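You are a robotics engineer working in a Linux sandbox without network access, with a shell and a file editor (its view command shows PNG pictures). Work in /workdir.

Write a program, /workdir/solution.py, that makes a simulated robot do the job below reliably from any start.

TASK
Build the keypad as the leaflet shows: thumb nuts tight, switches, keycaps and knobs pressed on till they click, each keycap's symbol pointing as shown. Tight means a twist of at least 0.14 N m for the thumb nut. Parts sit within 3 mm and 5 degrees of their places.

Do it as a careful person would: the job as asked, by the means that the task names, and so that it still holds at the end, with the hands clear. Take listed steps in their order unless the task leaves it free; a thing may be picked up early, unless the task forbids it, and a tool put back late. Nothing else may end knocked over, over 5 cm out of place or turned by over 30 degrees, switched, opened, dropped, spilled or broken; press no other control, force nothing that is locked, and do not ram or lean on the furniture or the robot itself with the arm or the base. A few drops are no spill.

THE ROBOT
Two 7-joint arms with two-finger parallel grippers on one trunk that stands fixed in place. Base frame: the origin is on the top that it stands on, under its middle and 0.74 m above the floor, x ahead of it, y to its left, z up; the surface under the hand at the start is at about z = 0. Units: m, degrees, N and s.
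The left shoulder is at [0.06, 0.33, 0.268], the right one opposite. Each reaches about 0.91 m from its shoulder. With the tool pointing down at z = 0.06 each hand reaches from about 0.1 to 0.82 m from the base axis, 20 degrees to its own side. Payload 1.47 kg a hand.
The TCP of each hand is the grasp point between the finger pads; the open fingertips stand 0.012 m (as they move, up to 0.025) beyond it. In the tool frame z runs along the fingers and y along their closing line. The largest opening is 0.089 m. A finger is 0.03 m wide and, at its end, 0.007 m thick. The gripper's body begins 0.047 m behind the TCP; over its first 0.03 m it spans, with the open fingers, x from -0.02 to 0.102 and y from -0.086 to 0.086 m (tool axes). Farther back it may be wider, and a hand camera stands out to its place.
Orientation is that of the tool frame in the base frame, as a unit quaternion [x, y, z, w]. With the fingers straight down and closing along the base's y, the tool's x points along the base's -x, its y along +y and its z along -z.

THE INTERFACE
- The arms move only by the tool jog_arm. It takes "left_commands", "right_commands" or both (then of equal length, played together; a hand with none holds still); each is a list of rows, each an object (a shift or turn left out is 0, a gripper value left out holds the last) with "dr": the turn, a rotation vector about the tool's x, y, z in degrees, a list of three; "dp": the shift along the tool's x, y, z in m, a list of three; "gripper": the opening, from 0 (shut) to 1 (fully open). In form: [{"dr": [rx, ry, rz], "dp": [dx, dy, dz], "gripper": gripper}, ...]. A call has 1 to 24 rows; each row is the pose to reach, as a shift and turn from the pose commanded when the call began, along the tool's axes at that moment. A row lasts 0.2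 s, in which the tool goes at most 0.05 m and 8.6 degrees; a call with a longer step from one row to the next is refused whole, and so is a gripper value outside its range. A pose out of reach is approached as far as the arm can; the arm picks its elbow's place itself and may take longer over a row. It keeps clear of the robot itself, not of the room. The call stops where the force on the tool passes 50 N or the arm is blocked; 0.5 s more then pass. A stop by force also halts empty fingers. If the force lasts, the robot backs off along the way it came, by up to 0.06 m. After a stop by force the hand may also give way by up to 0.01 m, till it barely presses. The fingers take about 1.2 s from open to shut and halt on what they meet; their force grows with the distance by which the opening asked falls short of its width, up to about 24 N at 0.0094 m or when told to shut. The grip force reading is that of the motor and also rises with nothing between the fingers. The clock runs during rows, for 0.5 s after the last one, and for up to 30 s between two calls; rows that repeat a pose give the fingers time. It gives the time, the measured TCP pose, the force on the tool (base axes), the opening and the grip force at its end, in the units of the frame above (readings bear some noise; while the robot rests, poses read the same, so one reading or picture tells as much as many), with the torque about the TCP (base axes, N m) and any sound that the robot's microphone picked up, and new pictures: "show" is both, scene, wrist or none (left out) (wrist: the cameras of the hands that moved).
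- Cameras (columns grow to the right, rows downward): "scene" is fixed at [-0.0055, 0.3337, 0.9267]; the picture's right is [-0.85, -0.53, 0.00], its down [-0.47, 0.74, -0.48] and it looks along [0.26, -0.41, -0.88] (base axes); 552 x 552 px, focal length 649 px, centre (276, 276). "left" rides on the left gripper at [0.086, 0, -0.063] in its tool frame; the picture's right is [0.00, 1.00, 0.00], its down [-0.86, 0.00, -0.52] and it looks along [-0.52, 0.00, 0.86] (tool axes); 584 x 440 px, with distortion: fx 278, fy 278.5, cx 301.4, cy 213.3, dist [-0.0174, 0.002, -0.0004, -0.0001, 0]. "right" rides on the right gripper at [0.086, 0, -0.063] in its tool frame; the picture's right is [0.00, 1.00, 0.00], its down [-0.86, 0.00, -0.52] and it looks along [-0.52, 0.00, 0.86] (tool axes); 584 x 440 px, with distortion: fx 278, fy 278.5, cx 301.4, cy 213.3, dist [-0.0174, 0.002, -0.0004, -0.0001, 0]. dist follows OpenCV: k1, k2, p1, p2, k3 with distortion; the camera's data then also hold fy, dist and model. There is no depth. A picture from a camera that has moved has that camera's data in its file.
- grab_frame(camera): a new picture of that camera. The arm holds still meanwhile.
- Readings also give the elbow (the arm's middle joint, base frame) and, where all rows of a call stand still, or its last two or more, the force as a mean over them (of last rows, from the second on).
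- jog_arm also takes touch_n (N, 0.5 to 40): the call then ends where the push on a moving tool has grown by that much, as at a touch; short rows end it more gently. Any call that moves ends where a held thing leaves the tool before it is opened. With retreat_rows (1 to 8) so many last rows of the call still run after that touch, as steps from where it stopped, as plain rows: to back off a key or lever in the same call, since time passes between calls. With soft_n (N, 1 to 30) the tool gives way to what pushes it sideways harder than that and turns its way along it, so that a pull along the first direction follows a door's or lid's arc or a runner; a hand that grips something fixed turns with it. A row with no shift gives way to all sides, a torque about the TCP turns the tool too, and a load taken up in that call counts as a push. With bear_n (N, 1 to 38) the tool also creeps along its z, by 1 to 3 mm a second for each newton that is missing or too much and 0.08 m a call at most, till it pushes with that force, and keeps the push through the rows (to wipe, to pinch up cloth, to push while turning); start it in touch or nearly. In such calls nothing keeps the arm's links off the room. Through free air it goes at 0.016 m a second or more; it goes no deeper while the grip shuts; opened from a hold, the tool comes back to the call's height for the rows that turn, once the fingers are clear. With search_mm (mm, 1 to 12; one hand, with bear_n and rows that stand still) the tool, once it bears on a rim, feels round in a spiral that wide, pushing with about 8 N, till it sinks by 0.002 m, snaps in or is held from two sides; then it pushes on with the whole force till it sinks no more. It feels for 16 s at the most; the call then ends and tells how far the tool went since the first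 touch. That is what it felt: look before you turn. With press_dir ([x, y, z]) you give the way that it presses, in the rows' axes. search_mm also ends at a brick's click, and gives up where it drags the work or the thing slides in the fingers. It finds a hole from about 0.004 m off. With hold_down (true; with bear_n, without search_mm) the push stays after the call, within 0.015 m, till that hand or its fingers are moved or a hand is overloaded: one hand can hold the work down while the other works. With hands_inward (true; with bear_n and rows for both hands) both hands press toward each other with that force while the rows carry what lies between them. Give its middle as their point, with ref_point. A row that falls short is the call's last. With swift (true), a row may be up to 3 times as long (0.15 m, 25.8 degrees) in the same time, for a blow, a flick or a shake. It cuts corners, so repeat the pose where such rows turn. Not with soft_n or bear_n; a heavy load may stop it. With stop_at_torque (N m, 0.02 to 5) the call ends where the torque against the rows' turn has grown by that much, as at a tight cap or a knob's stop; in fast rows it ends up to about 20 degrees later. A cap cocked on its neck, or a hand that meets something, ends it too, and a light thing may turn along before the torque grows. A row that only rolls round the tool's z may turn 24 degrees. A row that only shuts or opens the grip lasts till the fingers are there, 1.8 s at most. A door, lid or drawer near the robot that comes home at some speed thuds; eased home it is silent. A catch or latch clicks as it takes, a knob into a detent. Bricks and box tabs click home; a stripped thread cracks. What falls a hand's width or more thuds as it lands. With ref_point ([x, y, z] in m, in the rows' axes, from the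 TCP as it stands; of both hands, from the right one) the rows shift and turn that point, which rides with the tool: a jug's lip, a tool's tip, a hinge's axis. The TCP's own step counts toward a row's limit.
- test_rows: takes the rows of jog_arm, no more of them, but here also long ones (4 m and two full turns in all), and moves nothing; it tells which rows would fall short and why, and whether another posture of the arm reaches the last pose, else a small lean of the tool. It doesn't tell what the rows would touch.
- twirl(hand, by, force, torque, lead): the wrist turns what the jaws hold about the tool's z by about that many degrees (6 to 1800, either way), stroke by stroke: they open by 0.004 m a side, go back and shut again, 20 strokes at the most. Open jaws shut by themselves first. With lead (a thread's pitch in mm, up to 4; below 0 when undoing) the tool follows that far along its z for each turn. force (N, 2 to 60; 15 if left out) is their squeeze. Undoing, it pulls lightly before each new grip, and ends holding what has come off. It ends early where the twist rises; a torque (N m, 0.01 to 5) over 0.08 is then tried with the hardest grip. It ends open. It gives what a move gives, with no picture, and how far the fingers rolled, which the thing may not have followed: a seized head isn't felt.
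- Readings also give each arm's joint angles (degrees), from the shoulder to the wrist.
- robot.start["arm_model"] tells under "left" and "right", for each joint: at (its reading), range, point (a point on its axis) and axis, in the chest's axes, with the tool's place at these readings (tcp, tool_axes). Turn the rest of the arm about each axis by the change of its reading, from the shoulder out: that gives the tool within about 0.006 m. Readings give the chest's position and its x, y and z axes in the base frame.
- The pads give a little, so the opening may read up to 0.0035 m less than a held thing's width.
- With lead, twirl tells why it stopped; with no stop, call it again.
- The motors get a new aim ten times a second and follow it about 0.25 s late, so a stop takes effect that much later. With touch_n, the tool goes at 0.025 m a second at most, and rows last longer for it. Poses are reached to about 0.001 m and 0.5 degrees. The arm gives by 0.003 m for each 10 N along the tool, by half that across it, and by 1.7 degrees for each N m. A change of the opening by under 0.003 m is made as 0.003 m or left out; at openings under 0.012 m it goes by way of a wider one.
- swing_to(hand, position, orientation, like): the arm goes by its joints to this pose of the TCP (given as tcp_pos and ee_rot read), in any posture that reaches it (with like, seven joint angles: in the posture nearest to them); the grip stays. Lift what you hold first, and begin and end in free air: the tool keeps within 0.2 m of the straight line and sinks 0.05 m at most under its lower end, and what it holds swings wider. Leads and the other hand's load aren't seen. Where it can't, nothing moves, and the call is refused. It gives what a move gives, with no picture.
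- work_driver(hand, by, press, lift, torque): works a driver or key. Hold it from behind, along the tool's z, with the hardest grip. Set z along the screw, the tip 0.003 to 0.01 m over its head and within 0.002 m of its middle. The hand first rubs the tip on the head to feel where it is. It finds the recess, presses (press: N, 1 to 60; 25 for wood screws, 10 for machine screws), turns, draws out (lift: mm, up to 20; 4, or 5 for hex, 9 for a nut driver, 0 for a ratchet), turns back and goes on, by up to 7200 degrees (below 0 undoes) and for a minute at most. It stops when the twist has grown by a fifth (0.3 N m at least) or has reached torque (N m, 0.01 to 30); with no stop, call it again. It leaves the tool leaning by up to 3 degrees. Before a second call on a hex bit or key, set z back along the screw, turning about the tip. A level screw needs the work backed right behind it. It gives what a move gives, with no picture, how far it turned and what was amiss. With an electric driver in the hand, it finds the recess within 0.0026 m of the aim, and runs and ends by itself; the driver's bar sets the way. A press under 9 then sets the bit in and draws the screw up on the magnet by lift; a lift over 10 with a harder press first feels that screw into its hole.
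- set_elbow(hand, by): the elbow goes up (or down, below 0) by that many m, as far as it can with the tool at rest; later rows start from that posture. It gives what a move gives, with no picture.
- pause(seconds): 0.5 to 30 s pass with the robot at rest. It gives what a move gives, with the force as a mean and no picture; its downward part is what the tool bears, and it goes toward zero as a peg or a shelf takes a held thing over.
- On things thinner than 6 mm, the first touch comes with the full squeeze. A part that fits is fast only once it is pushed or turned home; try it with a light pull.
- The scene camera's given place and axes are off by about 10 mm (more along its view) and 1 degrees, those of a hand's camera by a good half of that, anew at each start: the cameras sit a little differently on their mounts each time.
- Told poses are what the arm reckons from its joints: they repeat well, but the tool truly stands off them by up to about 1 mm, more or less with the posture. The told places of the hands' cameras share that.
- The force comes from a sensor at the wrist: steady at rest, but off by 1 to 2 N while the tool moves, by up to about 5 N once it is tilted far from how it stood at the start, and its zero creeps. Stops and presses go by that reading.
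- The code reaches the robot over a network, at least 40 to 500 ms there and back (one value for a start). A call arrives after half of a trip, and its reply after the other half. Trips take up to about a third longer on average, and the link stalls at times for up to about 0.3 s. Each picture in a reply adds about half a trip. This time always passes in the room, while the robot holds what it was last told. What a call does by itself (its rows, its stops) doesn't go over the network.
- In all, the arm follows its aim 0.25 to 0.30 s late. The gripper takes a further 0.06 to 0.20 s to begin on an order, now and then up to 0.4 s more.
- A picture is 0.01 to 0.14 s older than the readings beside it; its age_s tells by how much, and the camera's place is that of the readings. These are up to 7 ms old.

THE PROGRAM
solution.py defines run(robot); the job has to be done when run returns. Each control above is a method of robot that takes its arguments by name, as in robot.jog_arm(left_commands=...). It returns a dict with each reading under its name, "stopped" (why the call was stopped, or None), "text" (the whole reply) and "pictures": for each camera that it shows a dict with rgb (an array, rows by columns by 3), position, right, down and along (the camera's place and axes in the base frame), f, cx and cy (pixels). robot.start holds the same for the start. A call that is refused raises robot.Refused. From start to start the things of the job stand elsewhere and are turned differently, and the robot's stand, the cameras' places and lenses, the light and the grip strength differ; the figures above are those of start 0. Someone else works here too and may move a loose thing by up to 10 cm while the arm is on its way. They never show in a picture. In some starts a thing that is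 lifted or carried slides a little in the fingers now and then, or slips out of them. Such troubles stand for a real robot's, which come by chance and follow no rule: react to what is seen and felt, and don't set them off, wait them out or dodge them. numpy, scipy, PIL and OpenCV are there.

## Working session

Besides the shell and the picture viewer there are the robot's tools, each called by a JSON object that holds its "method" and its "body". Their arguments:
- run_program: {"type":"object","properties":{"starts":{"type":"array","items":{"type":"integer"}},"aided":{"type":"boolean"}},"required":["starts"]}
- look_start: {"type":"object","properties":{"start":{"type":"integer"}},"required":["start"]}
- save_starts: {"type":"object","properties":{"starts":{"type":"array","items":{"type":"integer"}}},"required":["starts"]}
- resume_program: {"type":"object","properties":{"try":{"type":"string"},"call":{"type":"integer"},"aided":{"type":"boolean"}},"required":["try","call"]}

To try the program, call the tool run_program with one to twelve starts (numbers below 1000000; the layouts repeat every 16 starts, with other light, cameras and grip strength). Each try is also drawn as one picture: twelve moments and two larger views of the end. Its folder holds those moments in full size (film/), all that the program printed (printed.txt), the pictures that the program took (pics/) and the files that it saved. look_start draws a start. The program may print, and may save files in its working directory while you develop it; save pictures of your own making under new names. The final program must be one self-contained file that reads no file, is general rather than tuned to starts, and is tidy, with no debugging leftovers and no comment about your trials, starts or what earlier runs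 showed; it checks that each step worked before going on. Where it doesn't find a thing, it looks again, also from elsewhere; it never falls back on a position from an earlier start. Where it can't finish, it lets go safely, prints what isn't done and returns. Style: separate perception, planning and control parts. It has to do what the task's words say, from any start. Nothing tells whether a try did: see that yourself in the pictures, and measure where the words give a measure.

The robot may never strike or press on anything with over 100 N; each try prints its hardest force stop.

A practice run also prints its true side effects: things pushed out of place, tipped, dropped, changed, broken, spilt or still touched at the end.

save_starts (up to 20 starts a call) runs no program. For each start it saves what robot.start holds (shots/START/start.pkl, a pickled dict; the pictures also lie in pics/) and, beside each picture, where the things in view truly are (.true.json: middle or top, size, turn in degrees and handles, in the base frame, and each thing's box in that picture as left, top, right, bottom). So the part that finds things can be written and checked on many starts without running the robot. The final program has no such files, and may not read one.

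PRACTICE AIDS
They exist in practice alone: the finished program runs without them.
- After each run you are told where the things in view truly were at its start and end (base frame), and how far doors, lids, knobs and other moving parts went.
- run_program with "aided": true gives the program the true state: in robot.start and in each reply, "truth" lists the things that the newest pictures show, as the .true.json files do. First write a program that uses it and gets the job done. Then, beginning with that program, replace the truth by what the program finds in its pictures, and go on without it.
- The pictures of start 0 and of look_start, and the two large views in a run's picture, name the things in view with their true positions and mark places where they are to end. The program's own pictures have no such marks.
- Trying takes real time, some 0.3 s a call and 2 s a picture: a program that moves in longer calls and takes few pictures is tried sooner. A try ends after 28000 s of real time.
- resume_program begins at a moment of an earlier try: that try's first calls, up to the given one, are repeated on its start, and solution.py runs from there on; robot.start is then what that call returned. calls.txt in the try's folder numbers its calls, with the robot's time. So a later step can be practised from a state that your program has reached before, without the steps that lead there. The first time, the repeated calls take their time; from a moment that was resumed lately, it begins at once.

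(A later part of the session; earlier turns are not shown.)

```bash
cd /workdir && cat src/a_geometry.py src/b_models.py
```

```text
"""Builds the six-key shortcut keypad with a two-armed robot.

The file has five parts: geometry and part models, perception, planning,
control, and the job that ties them together. Lengths are in metres and angles
in degrees; part models are written in millimetres. Poses are 4 x 4 matrices.
"""

import contextlib
import functools
import itertools
import math
import operator
from dataclasses import dataclass, replace

import cv2
import numpy as np
from scipy.spatial.transform import Rotation

MM = 0.001
HANDS = ("left", "right")
by_score = operator.itemgetter(0)  # Sorts tuples that begin with a score or a cost.


# ==========================================================================
# Geometry
# ==========================================================================

def make_pose(rotation=np.eye(3), position=(0, 0, 0)):
    pose = np.eye(4)
    pose[:3, :3], pose[:3, 3] = rotation, position
    return pose


def shift(x=0.0, y=0.0, z=0.0):
    return make_pose(position=(x, y, z))


def turn(axis, degrees):
    return make_pose(Rotation.from_euler(axis, degrees, degrees=True).as_matrix())


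def flat_pose(x, y, z, yaw):
    return shift(x, y, z) @ turn("z", yaw)


def invert(pose):
    return make_pose(pose[:3, :3].T, -pose[:3, :3].T @ pose[:3, 3])


def transform(pose, points):
    return np.asarray(points) @ pose[:3, :3].T + pose[:3, 3]


def small_pose(vector):
    """The pose given by a shift and a rotation vector in radians."""
    return make_pose(Rotation.from_rotvec(vector[3:]).as_matrix(), vector[:3])


def rotation_vector(pose):
    return Rotation.from_matrix(pose[:3, :3]).as_rotvec(degrees=True)


def yaw_of(pose):
    return np.degrees(np.arctan2(pose[1, 0], pose[0, 0]))


def tilt_of(pose):
    return np.degrees(np.arccos(min(1.0, abs(pose[2, 2]))))


def wrap(angle, period=360.0):
    return (angle + period / 2) % period - period / 2


def separation(pose, other):
    return np.linalg.norm(pose[:3, 3] - other[:3, 3])


def gap(pose, other):
    """The horizontal distance between two poses."""
    return np.linalg.norm(pose[:2, 3] - other[:2, 3])


def unit(vectors):
    return vectors / np.maximum(np.linalg.norm(vectors, axis=-1, keepdims=True), 1e-12)


def rectangle(half_x, half_y, x=0.0, y=0.0):
    return np.array([(1, -1), (1, 1), (-1, 1), (-1, -1)]) * (half_x, half_y) + (x, y)


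def circle(radius, x=0.0, y=0.0, corners=24):
    angles = np.arange(corners) * 2 * np.pi / corners
    return radius * np.stack([np.cos(angles), np.sin(angles)], 1) + (x, y)


def cross(arm_x, half_y, half_x, arm_y):
    """The outline of two crossed bars, one along x and one along y."""
    half = [(arm_x, -half_y), (arm_x, half_y), (half_x, half_y), (half_x, arm_y),
            (-half_x, arm_y), (-half_x, half_y)]
    return np.concatenate([half, np.negative(half)])


def lift_ring(outline, z):
    return np.column_stack([outline, np.full(len(outline), z)]) * MM


class Solid:
    """A convex body between two outlines that run counter-clockwise."""

    def __init__(self, low, z_low, high, z_high):
        self.low, self.high = lift_ring(low, z_low), lift_ring(high, z_high)
        self.sides = unit(np.cross(np.roll(self.low, -1, 0) - self.low, self.high - self.low))
        self.normals = np.vstack([self.sides, (0, 0, -1), (0, 0, 1)])
        self.offsets = np.r_[np.sum(self.sides * self.low, 1), -z_low * MM, z_high * MM]
        self.corners = np.vstack([self.low, self.high])

    def depth(self, points):
        """How far the points lie inside (below 0: about how far outside)."""
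        return np.min(self.offsets - points @ self.normals.T, axis=-1)

    def hides(self, points, eye, margin):
        near = points @ self.normals.T - self.offsets - margin
        far = eye @ self.normals.T - self.offsets - margin
        crossing = near / np.where(near == far, 1e-12, near - far)
        enter = np.where(near > 0, np.where(far < 0, crossing, 2.0), 0.0).max(1)
        leave = np.where((far > 0) & (near <= 0), crossing, 1.0).min(1)
        return enter < leave


class Shape:
    """A part as solids and as sample points on the edges that a camera can see."""

    def __init__(self, spacing):
        self.spacing = spacing * MM
        self.solids = []
        self.edges = np.zeros((0, 16))

    def line(self, start, end, face_a, face_b, weight=1.0, outline_only=False, ridge=False):
        length = np.linalg.norm(end - start)
        count = max(1, int(length / self.spacing))
        along = (np.arange(count)[:, None] + 0.5) / count
        common = np.r_[(end - start) / length, face_a, face_b, length / count, weight,
                       outline_only, ridge]
        rows = np.hstack([start + along * (end - start), np.tile(common, (count, 1))])
        self.edges = np.vstack([self.edges, rows])

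    def mark(self, outline, z, up=1, **style):
        """An outline on a level face."""
        ring = lift_ring(outline, z)
        for start, end in zip(ring, np.roll(ring, -1, 0)):
            self.line(start, end, (0, 0, up), (0, 0, up), **style)

    def body(self, low, z_low, z_high, high=None, foot=0.5, top=1.0, sides=1.0):
        """A solid; foot, top and sides weigh its lower, upper and rising edges."""
        solid = Solid(low, z_low, low if high is None else high, z_high)
        self.solids.append(solid)
        count = len(low)
        for i, normal in enumerate(solid.sides):
            j = (i + 1) % count
            if foot:
                self.line(solid.low[i], solid.low[j], normal, (0, 0, -1), foot)
            if top:
                self.line(solid.high[i], solid.high[j], normal, (0, 0, 1), top)
            if sides:
                self.line(solid.low[j], solid.high[j], normal, solid.sides[j], sides,
                          outline_only=count > 4)

    def facing(self, eye):
        """The edge samples that the part itself doesn't hide from an eye in its frame."""
        rays = eye - self.edges[:, :3]
        sees_a = np.sum(rays * self.edges[:, 6:9], 1) > 0
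        sees_b = np.sum(rays * self.edges[:, 9:12], 1) > 0
        edges = self.edges[np.where(self.edges[:, 14] > 0, sees_a ^ sees_b, sees_a | sees_b)]
        for solid in self.solids:
            edges = edges[~solid.hides(edges[:, :3], eye, -0.05 * MM)]
        return edges

    def add(self, other, pose):
        """Takes in another shape that stands upright at a pose in this one's frame."""
        edges = other.edges.copy()
        edges[:, :3] = transform(pose, edges[:, :3])
        edges[:, 3:12] = (edges[:, 3:12].reshape(-1, 3, 3) @ pose[:3, :3].T).reshape(-1, 9)
        self.edges = np.vstack([self.edges, edges])
        for solid in other.solids:
            low, high = (transform(pose, ring) / MM for ring in (solid.low, solid.high))
            self.solids.append(Solid(low[:, :2], low[0, 2], high[:, :2], high[0, 2]))

    @property
    def corners(self):
        return np.vstack([solid.corners for solid in self.solids])

    @property
    def size(self):
        return np.ptp(self.corners, axis=0)

    @property
    def middle(self):
        return shift(z=self.size[2] / 2)


# ==========================================================================
# Models of the parts and of the hand
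# ==========================================================================
# Each part's frame lies under its middle. The keypad's x runs to the right
# (toward the knobs) and its y to the back (away from the orange stripe).

CASE_TOP, BOARD_TOP, PLATE_FOOT, PLATE_TOP = 20, 22, 24, 27
STUD_TOP, STEM_TOP, SHAFT_TOP = 35, 37, 39
CAP_HEIGHT = 11
STUDS = ((-84, 0), (84, 0))
SHAFTS = ((44, 16), (44, -16))
KEYS = tuple((x, y) for y in (18, -18) for x in (-52, -24, 4))

# The symbols, each drawn pointing as the leaflet's view from above shows it.
ARROW = np.array([(-4.5, -1.4), (0.2, -1.4), (0.2, -3.9), (5.2, 0), (0.2, 3.9), (0.2, 1.4),
                  (-4.5, 1.4)])
SYMBOLS = {
    "red": -ARROW,
    "green": ARROW,
    "yellow": np.array([(0, -4.8), (2.5, 0), (2.5, 4.5), (-2.5, 4.5), (-2.5, 0)]),
    "white": np.array([(-3.0, -4.2), (4.8, 0), (-3.0, 4.2)]),
    "blue": ARROW[:, ::-1] * (-1, 1),
    "purple": np.array([(-3.0, -4.9), (-0.9, -4.9), (-0.9, -0.4), (5.2, 2.1), (-3.0, 4.9)]),
}
CAP_COLOURS = tuple(SYMBOLS)
DARK_SYMBOLS = ("yellow", "white")


def case_shape():
    shape = Shape(2)
    shape.body(rectangle(98, 31), 0.5, CASE_TOP, foot=0.3, sides=0.5)
    shape.mark(cross(40.5, 13.5, 11.9, 25.9), CASE_TOP)
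    for x, y in STUDS:
        shape.body(circle(2.5, x, y, 16), CASE_TOP, 33.7, foot=0, top=0.3)
    return shape


def add_encoders(shape, z):
    for x, y in SHAFTS:
        shape.body(rectangle(5.5, 5.5, x, y), z + 2, z + 7.1, foot=0, top=0.5, sides=0)
        shape.body(circle(3, x, y, 16), z + 7.1, z + 18.2, foot=0, top=0.3, sides=0.5)


def board_shape():
    shape = Shape(2)
    shape.body(rectangle(94.9, 28.95), 0, 2, foot=0, sides=0, top=0.6)
    add_encoders(shape, 0)
    for x, y in KEYS:
        shape.mark(rectangle(7, 7, x, y), 2, ridge=True)
    for x, y in STUDS:
        shape.mark(circle(3, x, y, 12), 2)
    for x, y in itertools.product((-70, -10, 68), (-24, 24)):
        shape.mark(circle(2.5, x, y, 12), 4)
    shape.mark(rectangle(5.1, 5.1, 24, 0), 2.4)
    return shape


def plate_shape():
    shape = Shape(2)
    shape.body(rectangle(95.05, 29.05), 0, 3, foot=0, sides=0)
    for x, y in KEYS + SHAFTS:
        shape.mark(rectangle(7, 7, x, y), 3)
    for x, y in STUDS:
        shape.mark(circle(2.8, x, y, 12), 3)
    return shape


def weight_shape():
    shape = Shape(2)
    shape.body(rectangle(39.9, 12.95), 0.5, 8.3)
    return shape


def round_shape(profile, bore):
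    """A turned part, by its radii and heights from the foot up."""
    shape = Shape(1)
    for (r_low, z_low), (r_high, z_high) in zip(profile, profile[1:]):
        shape.body(circle(r_low), z_low, z_high, circle(r_high), foot=float(z_low == 0))
    shape.mark(circle(bore, corners=12), 0, up=-1)
    return shape


def switch_shape():
    shape = Shape(1)
    shape.body(rectangle(5.8, 5.8), 0, 1.6, rectangle(6.9, 6.9), top=0.3)
    shape.body(rectangle(6.9, 6.9), 1.6, 5, foot=0, top=0)
    shape.body(rectangle(7.8, 7.8), 5, 5.6, foot=0.3, top=0.3, sides=0)
    shape.body(rectangle(7.2, 7.2), 5.6, 11.1, rectangle(6.5, 6.5), foot=0)
    shape.body(circle(2, corners=4), 11.1, 15, foot=0, top=0, sides=0.5)
    shape.mark(cross(2, 0.7, 0.7, 2), 15)
    return shape


def cap_shape(symbol=None):
    shape = Shape(1)
    shape.body(rectangle(8.9, 8.9), 0.2, 4, top=0)
    shape.body(rectangle(8.9, 8.9), 4, 10.6, rectangle(7.55, 7.55), foot=0, top=0.5)
    skirt, crown = shape.solids
    for i in range(4):
        shape.line(crown.low[i], crown.low[(i + 1) % 4], skirt.sides[i], crown.sides[i],
                   outline_only=True)
    shape.mark(rectangle(3.3, 3.3), 0.2, up=-1)
    if symbol is not None:
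        shape.mark(symbol, CAP_HEIGHT)
    return shape


SHAPES = {"case": case_shape(), "board": board_shape(), "plate": plate_shape(),
          "weight": weight_shape(), "switch": switch_shape(), "cap": cap_shape(),
          "nut": round_shape(((6.95, 0), (6.95, 2), (10.9, 3), (10.9, 12), (9.9, 13)), 3.4),
          "knob": round_shape(((9.9, 0), (9.9, 14), (8.9, 15)), 4.2)}
SHAPES.update({colour: cap_shape(symbol) for colour, symbol in SYMBOLS.items()})

LARGE = ("case", "weight", "board", "plate")
SMALL = ("nut", "switch", "knob") + CAP_COLOURS
ROUND = ("nut", "knob")
WIDE = ("case", "board", "plate")
COUNTS = {kind: 1 for kind in LARGE + CAP_COLOURS} | {"nut": 2, "switch": 6, "knob": 2}
NAMES = ({kind: kind for kind in LARGE + SMALL} | {"nut": "thumb nut"}
         | {colour: f"{colour} keycap" for colour in CAP_COLOURS})
RESTING_TILTS = {"nut": (0, 35, 90, 180), "knob": (0, 35, 90, 180),
                 "switch": (0, 35, 56, 74, 102, 144), "cap": (0, 35, 90, 101, 180)}


@dataclass(frozen=True)
class Site:
    """A part's place on the keypad. Its foot would meet a rim at the height rim; below the
    height entered it has found its way in, and at z it is home."""
    kind: str
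    x: float
    y: float
    rim: float
    entered: float
    z: float

    @property
    def name(self):
        return NAMES[self.kind]

    @property
    def seat(self):
        return shift(self.x * MM, self.y * MM, self.z * MM)

    @property
    def entry(self):
        """Where the fingers let go; they can't follow the weight to the floor of its pocket."""
        return shift(z=(self.entered - self.z) * MM * (self.kind == "weight")) @ self.seat


WEIGHT_SITE = Site("weight", 0, 0, CASE_TOP, 18, 11)
BOARD_SITE = Site("board", 0, 0, STUD_TOP, 22, CASE_TOP)
PLATE_SITE = Site("plate", 0, 0, SHAFT_TOP, 26, PLATE_FOOT)
NUT_SITES = [Site("nut", x, y, STUD_TOP, 32.7, PLATE_TOP) for x, y in STUDS]
CLICK_SITES = (
    [Site("switch", x, y, PLATE_TOP, 24.3, BOARD_TOP) for x, y in KEYS]
    + [Site(colour, x, y, STEM_TOP, 36, 33.5) for colour, (x, y) in zip(CAP_COLOURS, KEYS)]
    + [Site("knob", x, y, SHAFT_TOP, 35, 29.5) for x, y in SHAFTS])
SITES = [WEIGHT_SITE, BOARD_SITE, PLATE_SITE] + NUT_SITES + CLICK_SITES

# Where the fingers close on a large part: x, y, height of the tips, yaw, width, a cost, and
# whether the part can be fitted in that grip. On a small part: height of the tips, width.
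LARGE_HOLDS = {
    "case": [(x, 0, 5, yaw, 62, abs(x) / 25, False) for x in (0, 25, -25) for yaw in (0, 180)],
    "weight": [(x, 0, 4, yaw, 26, abs(x) / 25, abs(x) < 20)
               for x in (0, 15, -15, 30, -30) for yaw in (0, 180)]
    + [(0, y, 2.5, yaw, 80, 1.5 + abs(y) / 8, False)
       for y in (0, 7, -7, 13, -13) for yaw in (90, 270)],
    "board": [(44, 0, 8, yaw, 38, 0, yaw == 0) for yaw in (0, 180)]
    + [(x, y, 8.5, yaw, 6, 1.5, False) for x, y in SHAFTS for yaw in (90, 270)],
    "plate": [(x, 0, -1.5, yaw, 58, abs(x) / 25, abs(x) < 30)
              for x in (0, 20, -20, 50, -50, 80, -80) for yaw in (0, 180)]
    + [(x, 0, -5, yaw, 58, abs(x) / 25 - 1, False) for x in (0, 25, -25) for yaw in (0, 180)],
}
WEBS, WEB_WIDTH = tuple((x, y) for x in (-10, -38) for y in (18, -18)), 14
SMALL_HOLDS = {"nut": (3.5, 21.8), "knob": (4, 19.8), "switch": (6.5, 14.2), "cap": (2, 17.8)}

# Colours against the grey mat: log(red / green), log(blue / green), log(brightness).
BRASS, BLACK = (0.29, -1.0, -0.1), (0.04, -0.02, -0.65)
TINTS = {"mat": (0, 0, 0), "wood": (0.2, -0.49, 0), "case": (-0.17, 0.29, -0.46),
         "board": (-0.7, -0.49, -0.42), "plate": (0.04, -0.07, 0.32), "weight": BRASS,
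         "nut": BRASS, "switch": BLACK, "knob": BLACK, "red": (1.05, -0.11, -0.25),
         "green": (-0.78, -0.63, -0.25), "yellow": (0.17, -1.25, 0.05),
         "white": (0.03, -0.05, 0.6), "blue": (-0.4, 0.68, -0.05), "purple": (0.48, 0.74, 0)}

SHOULDERS = {"left": np.array([0.06, 0.33]), "right": np.array([0.06, -0.33])}
SHOULDER_HEIGHT = 0.268
ROBOT_FEET = ((SHOULDERS["left"], 0.064), (SHOULDERS["right"], 0.064), (np.zeros(2), 0.045))
FULL_OPENING = 0.089
CAMERA_MOUNT = make_pose(
    np.array([(0, 1, 0), (-0.8559, 0, -0.5171), (-0.5171, 0, 0.8559)]).T, (0.086, 0, -0.063))


def tip_reach(opening):
    """How far the fingertips stand beyond the TCP; they swing on links of 55 mm."""
    return -0.0298 + np.sqrt(0.055 ** 2 - (opening / 2 - 0.009) ** 2)


def finger_solids(opening):
    """The fingers and their links in the tool frame."""
    tip, pad = tip_reach(opening) / MM, opening / 2 / MM
    solids = []
    for side in (1, -1):
        solids.append(Solid(rectangle(16, 7, 0, side * (pad + 7)), tip - 42,
                            rectangle(16, 4, 0, side * (pad + 4)), tip - 1.5))
        solids.append(Solid(rectangle(19, 28, 0, side * (pad + 28)), tip - 80,
                            rectangle(19, 9, 0, side * (pad + 11)), tip - 37))
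    return solids


@functools.lru_cache(maxsize=256)
def hand_points(opening):
    """Points all over the hand in the tool frame, with a margin in front of its hard body."""
    def slab(z, xs, ys):
        return np.array([(x, side * y, z) for x in xs for y in ys for side in (1, -1)])

    tip, pad = tip_reach(opening) / MM, opening / 2 / MM
    across = np.linspace(-15, 15, 9)
    slabs = [slab(tip - back, across, np.linspace(pad, pad + thick, 3))
             for back, thick in ((0, 7), (7, 8), (16, 9), (28, 12))]
    slabs.append(slab(tip - 45, across[::4], np.linspace(pad, pad + 26, 3)))
    for z, step in ((-41, 7), (-59, 20), (-77, 20)):
        slabs.append(slab(z, np.arange(-22, 24, step), np.arange(max(pad + 44, 54), 0, -step)))
        slabs.append(slab(z, np.arange(104, 24, -step), np.arange(46, 0, -step)))
    for z in range(-95, -300, -20):
        slabs.append(np.column_stack([circle(60, corners=18), np.full(18, z)]))
    return np.vstack(slabs) * MM


def finger_outline():
    """The outline of the open fingers as the hand's camera sees it, in the tool frame."""
    lines = np.array([
        [(-14.07, 44.32, 6.19), (-14.23, 44.39, -23.51)],
        [(10.45, 44.24, 10.18), (-7.90, 44.28, 10.20)],
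        [(15.72, 52.35, 9.57), (15.35, 47.96, 10.17)],
        [(16.72, 50.86, -2.56), (16.75, 50.80, 8.03)],
        [(8.49, 58.06, -27.43), (9.02, 57.54, -6.60)],
        [(14.13, 57.16, -28.97), (14.28, 53.45, -28.15)]]) * MM
    shape = Shape(1)
    for start, end in lines:
        shape.line(start, end, (0, 0, -1), (0, 0, -1))
        shape.line(end * (1, -1, 1), start * (1, -1, 1), (0, 0, -1), (0, 0, -1))
    return shape
```

```bash
cd /workdir && cat src/g_job.py
```

```text
# ==========================================================================
# The job
# ==========================================================================

# Poses of the left hand as x, y, z and heading; those of the right hand mirror them.
SURVEY = ((0.30, 0.33, 0.22, 100), (0.36, 0.25, 0.22, 30), (0.36, 0.03, 0.22, 0),
          (0.24, 0.14, 0.22, 100), (0.22, 0.22, 0.24, 180), (0.13, 0.11, 0.24, 190),
          (0.33, 0.06, 0.22, 200), (0.33, 0.08, 0.22, 265))
PARKING = (0.3, 0.5, 0.3, 120)
ATTEMPTS = 10
GRIP_PUSH, TIP_PUSH = 22, 34
NUT_TORQUE = 0.2


def mirrored(hand, x, y, z, yaw):
    side = 1 if hand == "left" else -1
    return tool_pose((x, side * y, z), side * yaw)


class Job:
    def __init__(self, robot):
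        self.arms = {hand: Arm(robot, hand) for hand in HANDS}
        self.room = Room()
        # Besides setbacks and refusals: fits that pictures leave with nothing to work on.
        self.troubles = (Setback, robot.Refused, ValueError, IndexError, cv2.error)
        self.surveys, self.stale = 0, True
        self.busy_hand = None

    # ---- Getting about and taking stock

    def straighten(self, arm):
        """Takes a hand high into the open air, and sets its arm's posture right."""
        place = open_air(arm.hand, arm.aim, 0.22)
        if arm.fly([place], Obstacles(self.room)) is None:
            arm.rise(max(0.22 - arm.aim[2, 3], 0))
        arm.swing(place)

    def fly(self, arm, ends, obstacles):
        """Takes a hand to the first of the poses that is in reach, if need be in a new posture."""
        end = arm.fly(ends, obstacles)
        if end is None:
            self.straighten(arm)
            end = arm.fly(ends, obstacles)
        if end is None:
            raise Setback("a place is out of the arm's reach")
        return end

    def park(self, arm):
        place = mirrored(arm.hand, *PARKING)
        if gap(arm.aim, place) > 0.01:
            self.fly(arm, [place], Obstacles(self.room))

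    def use(self, hand):
        """The arm of that hand, in a good posture and with the other one out of its way."""
        arm, self.busy_hand = self.arms[hand], hand
        self.park(self.arms[HANDS[hand == "left"]])
        if arm.twisted:
            self.straighten(arm)
        return arm

    def survey(self, site=None):
        """Looks the table over with both hands, each time from slightly other places."""
        turns, rise = (0, 12, -12)[self.surveys % 3], (0, 0.02)[self.surveys // 3 % 2]
        obstacles, views = Obstacles(self.room), {hand: [] for hand in HANDS}
        for hand in sorted(HANDS, key=lambda hand: hand != self.busy_hand):
            arm = self.use(hand)
            for x, y, z, yaw in SURVEY:
                if arm.fly([mirrored(hand, x, y, z + rise, yaw + turns)], obstacles) is not None:
                    if arm.opening < FULL_OPENING - 0.002:
                        arm.grip(FULL_OPENING)
                    views[hand].append(arm.look())
        if not self.surveys:
            calibrate(views)
        self.surveys += 1
        self.room.read(views["left"] + views["right"], site)
        self.find_strays(views["left"] + views["right"])
        self.stale = False

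    def find_strays(self, views):
        """Has a closer look at the small parts that may have fallen, and for those missing."""
        room = self.room
        for part in [part for part in room.loose if part.doubtful]:
            room.loose.remove(part)
            self.examine(part)
        if PLATE_SITE in room.fitted:
            for kind in filter(room.missing, SMALL):
                for part in room.suspects(kind, views):
                    if room.has_room_for(part):
                        self.examine(part)
        room.map_clutter(views)

    def examine(self, part):
        """Looks at a small part from three sides; if it is there, it joins the loose ones."""
        room, views, place = self.room, [], part.middle
        obstacles = Obstacles(room)
        plans = {hand: viewpoints(hand, place, obstacles) for hand in HANDS}
        hand = min(HANDS, key=lambda hand: plans[hand][0] + (hand != self.busy_hand))
        arm, stops = self.use(hand), plans[hand][1]
        for stop in stops[::1 if wrist_angle(hand, arm.aim) < 180 else -1]:
            if arm.fly([stop], obstacles) is not None:
                views.append(arm.look())
        if views and part.look_round(views, room.blockers_near(part)) and room.has_room_for(part):
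            room.loose.append(part)
        else:
            room.mirages.append((part.kind, place))

    def persist(self, step, site=None):
        """Runs a step till it works; after each setback, frees the hands and takes stock."""
        for _ in range(ATTEMPTS):
            try:
                if self.stale:
                    self.free_hands()
                    self.survey(site)
                step(site)
                return True
            except self.troubles as trouble:
                print(f"Trying again, as {trouble}.")
                self.stale = True
        return False

    def free_hands(self):
        for arm in self.arms.values():
            if arm.aim[2, 3] < 0.09:
                arm.back_off(0.04)
            if arm.load:
                self.set_down(self.use(arm.hand))

    # ---- Taking parts and setting them down

    def choose(self, parts, site):
        """The best of the parts and the best grasp for it that an arm can really reach."""
        options = [(grasp, part) for part in parts for grasp in grasps(
            part, site, self.room, Obstacles(self.room, part), self.busy_hand)[:60]]
        obstacles = Obstacles(self.room)
        for grasp, part in sorted(options, key=lambda option: option[0].cost)[:60]:
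            arm, above = self.use(grasp.hand), backed_off(grasp.tool)
            if abs(arm.opening - grasp.opening) > 2 * MM:
                arm.grip(grasp.opening)
            margin = shift(*2 * MM * unit(SHOULDERS[arm.hand] - above[:2, 3])) @ grasp.tool
            there, onward = routes(arm.hand, arm.aim, above, arm.outline, obstacles)[0], [above]
            if grasp.purpose == "fit":
                goal = self.goal(site, grasp.spin, invert(grasp.tool) @ part.pose, site.z)
                onward += routes(arm.hand, above, backed_off(goal), arm.outline, obstacles)[0]
                onward.append(goal)
            elif grasp.purpose == "sweep":
                onward = sweep_path(margin)
            if arm.reaches(there, [margin], onward):
                return part, grasp
        raise Setback(f"no grasp for the {parts[0].name} is in reach")

    def approach(self, arm, part, grasp):
        """Takes the hand close to a part, with two looks at it on the way.

        Gives the grasp's tool pose for the part as it is seen; None if it lies another way round.
        """
        room, views, tool = self.room, [], grasp.tool
        obstacles, blockers = Obstacles(room), room.blockers_near(part)
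        self.fly(arm, list(lookouts(grasp, part, obstacles)), obstacles)
        for last_look in (False, True):
            before = part.middle
            views.append(arm.look())
            if not part.look_closer(views, blockers):
                room.mirages.append((part.kind, before))
                raise Setback(f"the {part.name} isn't where it was")
            if np.linalg.norm(rotation_vector(invert(before) @ part.middle)) > 25:
                return None
            tool = carried_along(tool, before, part.middle)
            if not last_look:
                arm.move(backed_off(tool))
                if arm.creep([backed_off(tool, 0.02)], 5):
                    raise Setback(f"something is in the way of the hand at the {part.name}")
        return tool

    def close_in(self, arm, part, tool):
        sidle = [backed_off(tool, 0.017), backed_off(tool, 0)]
        if arm.creep([*(sidle if part.kind in SMALL else [tool @ shift(z=-0.017)]), tool], 4):
            if separation(arm.pose, tool) > 3 * MM:
                raise Setback(f"something is in the way of the fingers at the {part.name}")
            arm.rise(0.7 * MM)

    def pick_up(self, arm, part, grasp):
        arm.grip(0)
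        if not 0.6 * grasp.width < arm.opening < grasp.width + 3 * MM:
            arm.release(0.012)
            raise Setback(f"the fingers didn't close on the {part.name}")
        held = invert(grasp.tool) @ part.pose
        held[:3, 3] += (invert(arm.pose) @ grasp.tool)[:3, 3] * (1, 0, 1)
        quality, seen = see_in_hand(part, held, arm.look(), resting=True)
        if quality < 0.3 and grasp.purpose == "fit":
            arm.release(0.012)
            raise Setback(f"the {part.name} doesn't sit right in the fingers")
        arm.load = Load(part, arm.opening, seen if part.kind in WIDE else held, seen)
        self.room.take_away(part)

    def sweep(self, arm, part):
        """Pushes a part along the table with the edge of the fingers, and finds it again."""
        start = arm.pose @ shift(SWEEP_GAP)
        arm.creep(sweep_path(arm.aim)[-1:], 8)
        part.pose = shift(*(arm.pose - start)[:2, 3]) @ part.pose
        self.room.take_away(part)
        arm.rise()
        self.examine(part)

    def take(self, part, grasp):
        """Goes for a part; tells False if the hand is still empty and the part lies otherwise."""
        arm, part.doubtful = self.arms[grasp.hand], True
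        self.room.failed_grasps.append(grasp.tool)
        tool = self.approach(arm, part, grasp)
        if tool is not None:
            self.close_in(arm, part, tool)
            if grasp.purpose == "sweep":
                self.sweep(arm, part)
            else:
                self.pick_up(arm, part, replace(grasp, tool=tool))
                (arm.rise if part.kind in LARGE else arm.back_off)()
        self.room.failed_grasps.pop()
        return arm.load is not None

    def set_down(self, arm, flip=False):
        load, room = arm.load, self.room
        for _ in range(4):
            places = resting_places(load, arm.hand, arm.aim, room, flip)[:8]
            above = self.fly(arm, [shift(z=0.03) @ place for place in places],
                             Obstacles(room, load.part))
            arm.creep([shift(z=-0.034) @ above], 2)
            short = arm.pose[2, 3] - above[2, 3] + 0.03
            if short < 6 * MM:
                break
            room.add_clutter(load.part.shape, arm.pose @ load.held, short)
            arm.rise(0.03)
        else:
            raise Setback(f"there is no room to set the {load.part.name} down")
        pose = arm.pose @ load.held
        if flip or not load.part.toppled:
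            middle = pose @ load.part.shape.middle
            pose = flat_pose(*middle[:2, 3], 0, yaw_of(pose))
        load.part.pose = pose
        arm.release(0.007 if load.part.kind == "plate" else 0.012)
        arm.rise()
        if flip and load.part.kind in SMALL:
            self.examine(load.part)
        elif load.part is not room.case:
            room.loose.append(load.part)

    def move_aside(self, part):
        for cover in self.room.lying_on(part):
            self.move_aside(cover)
        part, grasp = self.choose([part], None)
        if self.take(part, grasp):
            self.set_down(self.arms[grasp.hand], grasp.purpose == "flip")

    def fetch(self, site):
        """Gets a part for a site into a hand, in a grip that can fit it: (arm, spin)."""
        room = self.room
        for _ in range(6):
            self.clear_keypad()
            parts = [part for part in room.loose if part.kind == site.kind]
            if not parts:
                raised = [part for part in room.loose if part.kind in ("board", "plate")
                          and part.corners[:, 2].max() > part.shape.size[2] + 4 * MM]
                if raised and (self.surveys > 1 or site.kind in LARGE):
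                    self.move_aside(min(raised, key=lambda part: part.kind == "plate"))
                room.mirages = [mirage for mirage in room.mirages if mirage[0] != site.kind]
                raise Setback(f"no {site.name} is in sight")
            free = [part for part in parts if not room.lying_on(part)]
            if not free:
                self.move_aside(room.lying_on(parts[0])[0])
                self.survey(site)
                continue
            part, grasp = self.choose(free, site)
            neighbour = in_the_way(part, room) if grasp.cost > CRAMPED else None
            if neighbour:
                self.move_aside(neighbour)
            elif self.take(part, grasp):
                if grasp.purpose == "fit":
                    return self.arms[grasp.hand], grasp.spin
                self.set_down(self.arms[grasp.hand], grasp.purpose == "flip")
        raise Setback(f"the {site.name} can't be held in a way to fit it")

    # ---- Working at the keypad

    def goal(self, site, spin, held, z):
        """The tool pose that holds a part over its site, with its foot at a height in mm."""
        return (self.room.case.pose @ shift(site.x * MM, site.y * MM, z * MM) @ turn("z", spin)
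                @ invert(held))

    def height(self, arm):
        """How many millimetres the foot of an arm's load is above that of the case."""
        return ((arm.pose @ arm.load.held)[2, 3] - self.room.case.pose[2, 3]) / MM

    def sight(self, arm):
        """Checks how the load sits in the fingers; gives the view, for what lies behind it."""
        load, view = arm.load, arm.look()
        quality, seen = see_in_hand(load.part, load.seen, view, resting=False)
        slide = invert(load.seen) @ seen
        length, angle = np.linalg.norm(slide[:3, 3]), np.linalg.norm(rotation_vector(slide))
        if quality < 0.3 or abs(arm.opening - load.width) > 1.2 * MM:
            raise Setback(f"the {load.part.name} has shifted in the fingers")
        if load.part.kind in WIDE or length > 0.7 * MM or angle > 2.5:
            load.held, load.seen = load.held @ slide, seen
        view.hide_behind(load.part.shape, arm.pose @ load.held)
        return view

    def hover(self, arm, site, spin):
        """Brings the load over its site, with a fresh look at both on the way.

        A wide load hides the keypad, so the camera looks past it from either side.
        """
        def goal(z, aside=0.0):
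            sideways = shift(*aside * self.room.case.pose[:3, 1])
            return sideways @ self.goal(site, spin, arm.load.held, z)

        obstacles = Obstacles(self.room)
        if site.kind in WIDE:
            sides = sorted((goal(site.rim + 15, aside) for aside in (0.045, -0.045)),
                           key=lambda side: gap(side, arm.aim))
            safe = [side for side in sides if obstacles.risk(transform(side, arm.outline)) < 3]
            first = self.fly(arm, safe + [goal(site.rim + 15)], obstacles)
            views = [self.sight(arm)]
            if len(safe) == 2 and first is safe[0] and arm.reaches(straight_path(first, safe[1])):
                arm.move(safe[1])
                views.append(self.sight(arm))
            arm.move(goal(site.rim + 15))
        else:
            self.fly(arm, [goal(52)], obstacles)
            arm.move(goal(site.rim + 8))
            views = [self.sight(arm)]
        if not self.room.track_keypad(views):
            raise Setback("the keypad isn't where it was")

    def lower(self, arm, site, spin):
        """Lets the load down till it bears in its site; on a rim, it feels round for the way in."""
        heights = {}
        for spot in feeling(site.kind, heights):
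            x, y, yaw = arm.trim + spot
            offset = flat_pose(x * MM, y * MM, 0, yaw)
            above, below = (self.goal(site, spin, arm.load.held, z) @ offset
                            for z in (site.rim + 2.5, site.z - 2))
            arm.creep([above, below], 3)
            if self.height(arm) > site.rim + 2.5:
                raise Setback(f"something lies in the way of the {site.name}")
            may_slide = site.kind in WIDE + ("nut",) or self.height(arm) < site.rim - 1
            if may_slide and self.height(arm) > site.entered:
                arm.creep([below], 9 if site in CLICK_SITES else 7)
            heights[spot] = self.height(arm)
            if heights[spot] <= site.entered:
                arm.trim += 0.7 * np.array(spot) * (site.kind in SMALL)
                return
            arm.rise((site.rim + 3 - heights[spot]) * MM)
        arm.trim[:] = 0
        raise Setback(f"the {site.name} doesn't find its way in")

    def tuck_in(self, arm, site, spin):
        """Sets one end of the load into a pocket that has no bevel to guide it, lets go, and
        nudges it from either side so that the other end drops in too."""
        load = arm.load
        arm.creep([self.goal(site, spin, load.held @ invert(pose), site.rim)
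                   for pose in tucked_in(load.part.shape.size)], 7)
        if self.height(arm) > site.rim + 3:
            raise Setback(f"something lies in the way of the {site.name}")
        arm.release(0.007)
        tips = (invert(load.held) @ shift(z=tip_reach(arm.opening)))[2, 3] / MM
        skimming = self.goal(site, spin, load.held, site.rim + 1.5 - tips)
        arm.creep([skimming @ shift(y=side * MM) for side in (0, 5.5, -5.5, 0)], 4)

    def bring(self, site):
        """Fetches a part and lets it down into its site; gives the arm."""
        arm, spin = self.fetch(site)
        self.hover(arm, site, spin)
        (self.tuck_in if site is WEIGHT_SITE else self.lower)(arm, site, spin)
        return arm

    def over(self, site, z):
        """Takes an empty hand over a site, with its fingertips at z (mm); gives its arm."""
        def cost(option):
            hand, tool = option
            return (fitting_cost(hand, tool, 0.022, self.room, obstacles)
                    + (hand != self.busy_hand)
                    + abs(wrist_angle(hand, tool) - wrist_angle(hand, self.arms[hand].aim)) / 300)

        obstacles = Obstacles(self.room)
        options = [(hand, self.room.case.pose @ tool_pose(
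            (site.x * MM, site.y * MM, z * MM + tip_reach(0.02)), yaw))
            for hand in HANDS for yaw in range(0, 360, 90)]
        for hand, tool in sorted(options, key=cost):
            arm = self.use(hand)
            if arm.fly([tool], obstacles) is not None:
                return arm
        raise Setback(f"the place of the {site.name} is out of reach")

    def check(self, arm, site):
        """Looks at a site from where the hand is: the part there, with its offset from the seat."""
        view, room = arm.look(), self.room
        cover = [] if site in room.fitted else Part(site.kind, room.case.pose @ site.seat).blockers
        if site.kind in SMALL and not room.track_keypad([view], blockers=cover):
            raise Setback("the keypad isn't where it was")
        part = room.inspect(site, [view])
        if part is None:
            raise Setback(f"the {site.name} isn't in its place")
        if site not in room.fitted:
            room.on_site = part
        return invert(room.case.pose @ site.seat) @ part.pose

    def feel_top(self, arm, lowest):
        """Shuts the empty fingers and lets them down; gives the height (mm) at which they touch."""
        def tips():
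            return (arm.pose[2, 3] - tip_reach(0) - self.room.case.pose[2, 3]) / MM

        arm.grip(0)
        arm.creep([shift(z=(lowest - tips()) * MM) @ arm.aim], 3)
        return tips()

    def lies_flat(self, arm, site):
        """Whether a large part is home; the weight looks too much like its pocket, and is felt."""
        if site is not WEIGHT_SITE:
            offset = self.check(arm, site)
            return np.linalg.norm(offset[:3, 3]) < 2.5 * MM and tilt_of(offset) < 2
        arm = self.over(site, 38)
        top = self.feel_top(arm, CASE_TOP - 5)
        arm.rise()
        return abs(top - CASE_TOP) < 2.4

    def clear_keypad(self):
        if self.room.case is None:
            raise Setback("the case isn't in sight")
        for part in self.room.lying_on(self.room.case):
            self.move_aside(part)

    # ---- The steps of the leaflet

    def place_case(self, _):
        self.clear_keypad()
        if not workable(self.room.case.pose, self.room):
            self.move_aside(self.room.case)
            self.survey()

    def lay_in(self, site):
        room = self.room
        if room.on_site is None:
            arm = self.bring(site)
            arm.release(0.012)
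            arm.rise()
        else:
            arm = self.over(site, 80)
        if not self.lies_flat(arm, site):
            self.survey(site)
            if room.on_site:
                part, room.on_site = room.on_site, None
                room.loose.append(part)
                self.move_aside(part)
            raise Setback(f"the {site.name} didn't lie flat in its place")
        room.take_in(site)

    def screw(self, site, leave=0.0):
        """Turns a nut down till so many millimetres are left; with none, till it is tight."""
        tight = False
        for _ in range(8):
            arm = self.over(site, 55)
            arm.grip(0.032)
            rest = self.check(arm, site)[2, 3] / MM
            if rest < leave + 0.6 if leave else tight and rest < 1.5:
                return
            tips = (site.z + rest + SMALL_HOLDS["nut"][0]) * MM + tip_reach(0.022)
            tool = self.room.case.pose @ tool_pose(
                (site.x * MM, site.y * MM, tips), heading(invert(self.room.case.pose) @ arm.pose))
            arm.move(shift(z=0.016) @ tool)
            if arm.creep([shift(z=0.013) @ tool, tool], 4):
                raise Setback("something is in the way of the fingers at the thumb nut")
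            turns = (rest - leave if leave else rest + 1.5) / NUT_PITCH
            tight = arm.twirl(np.clip(360 * turns, 180, 1000), NUT_TORQUE)
            arm.rise(0.025)
        raise Setback("a thumb nut doesn't run down")

    def start_nut(self, site):
        """The first nut stays well short of the plate, which it would lever off the other stud."""
        if self.room.on_site is None:
            arm = self.bring(site)
            arm.twirl(1000, NUT_TORQUE)
            arm.rise(0.025)
        self.screw(site, 2.0 if site == NUT_SITES[0] else 1.0)
        self.room.take_in(site)

    def tighten_nuts(self, _):
        for site in NUT_SITES + NUT_SITES[:1]:
            self.screw(site)

    def click_on(self, site):
        """Presses a part home in the grip; if it doesn't click, then with the fingertips."""
        clicked = False
        if self.room.on_site is None:
            arm = self.bring(site)
            clicked = arm.reports("snap") or arm.press(GRIP_PUSH)
            arm.release(0.007)
            arm.rise(0.03)
            self.check(arm, site)
        if not clicked:
            arm = self.over(site, 60)
            self.feel_top(arm, site.z)
            clicked = arm.reports("snap") or arm.press(TIP_PUSH)
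            arm.rise(0.02)
            arm.grip(0.03)
            if self.check(arm, site)[2, 3] > 0.6 * MM and not clicked:
                raise Setback(f"the {site.name} didn't click")
        self.room.take_in(site)

    def steps(self):
        yield "the case", self.place_case, None
        for site in (WEIGHT_SITE, BOARD_SITE, PLATE_SITE):
            yield f"the {site.name}", self.lay_in, site
        yield "a look at what the large parts hid", self.survey, None
        for site in NUT_SITES:
            yield "a thumb nut", self.start_nut, site
        yield "tightening the thumb nuts", self.tighten_nuts, None
        for site in CLICK_SITES:
            yield f"a {site.name}", self.click_on, site

    def build(self):
        """Goes through the steps; gives the names of those that aren't done."""
        steps = list(self.steps())
        while steps and self.persist(*steps[0][1:]):
            steps.pop(0)
        return [name for name, _, _ in steps]

    def withdraw(self):
        """Lets go of all, if need be right where the hand is, and takes the hands away."""
        with contextlib.suppress(*self.troubles):
            self.free_hands()
        for arm in self.arms.values():
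            with contextlib.suppress(*self.troubles):
                if arm.load:
                    arm.creep([shift(z=-arm.aim[2, 3]) @ arm.aim], 2)
                    arm.release(0.012)
                    arm.rise()
                self.park(arm)


def run(robot):
    job = Job(robot)
    undone = job.build()
    job.withdraw()
    print("Not done: " + ", ".join(undone) if undone else "The keypad is built.")
```

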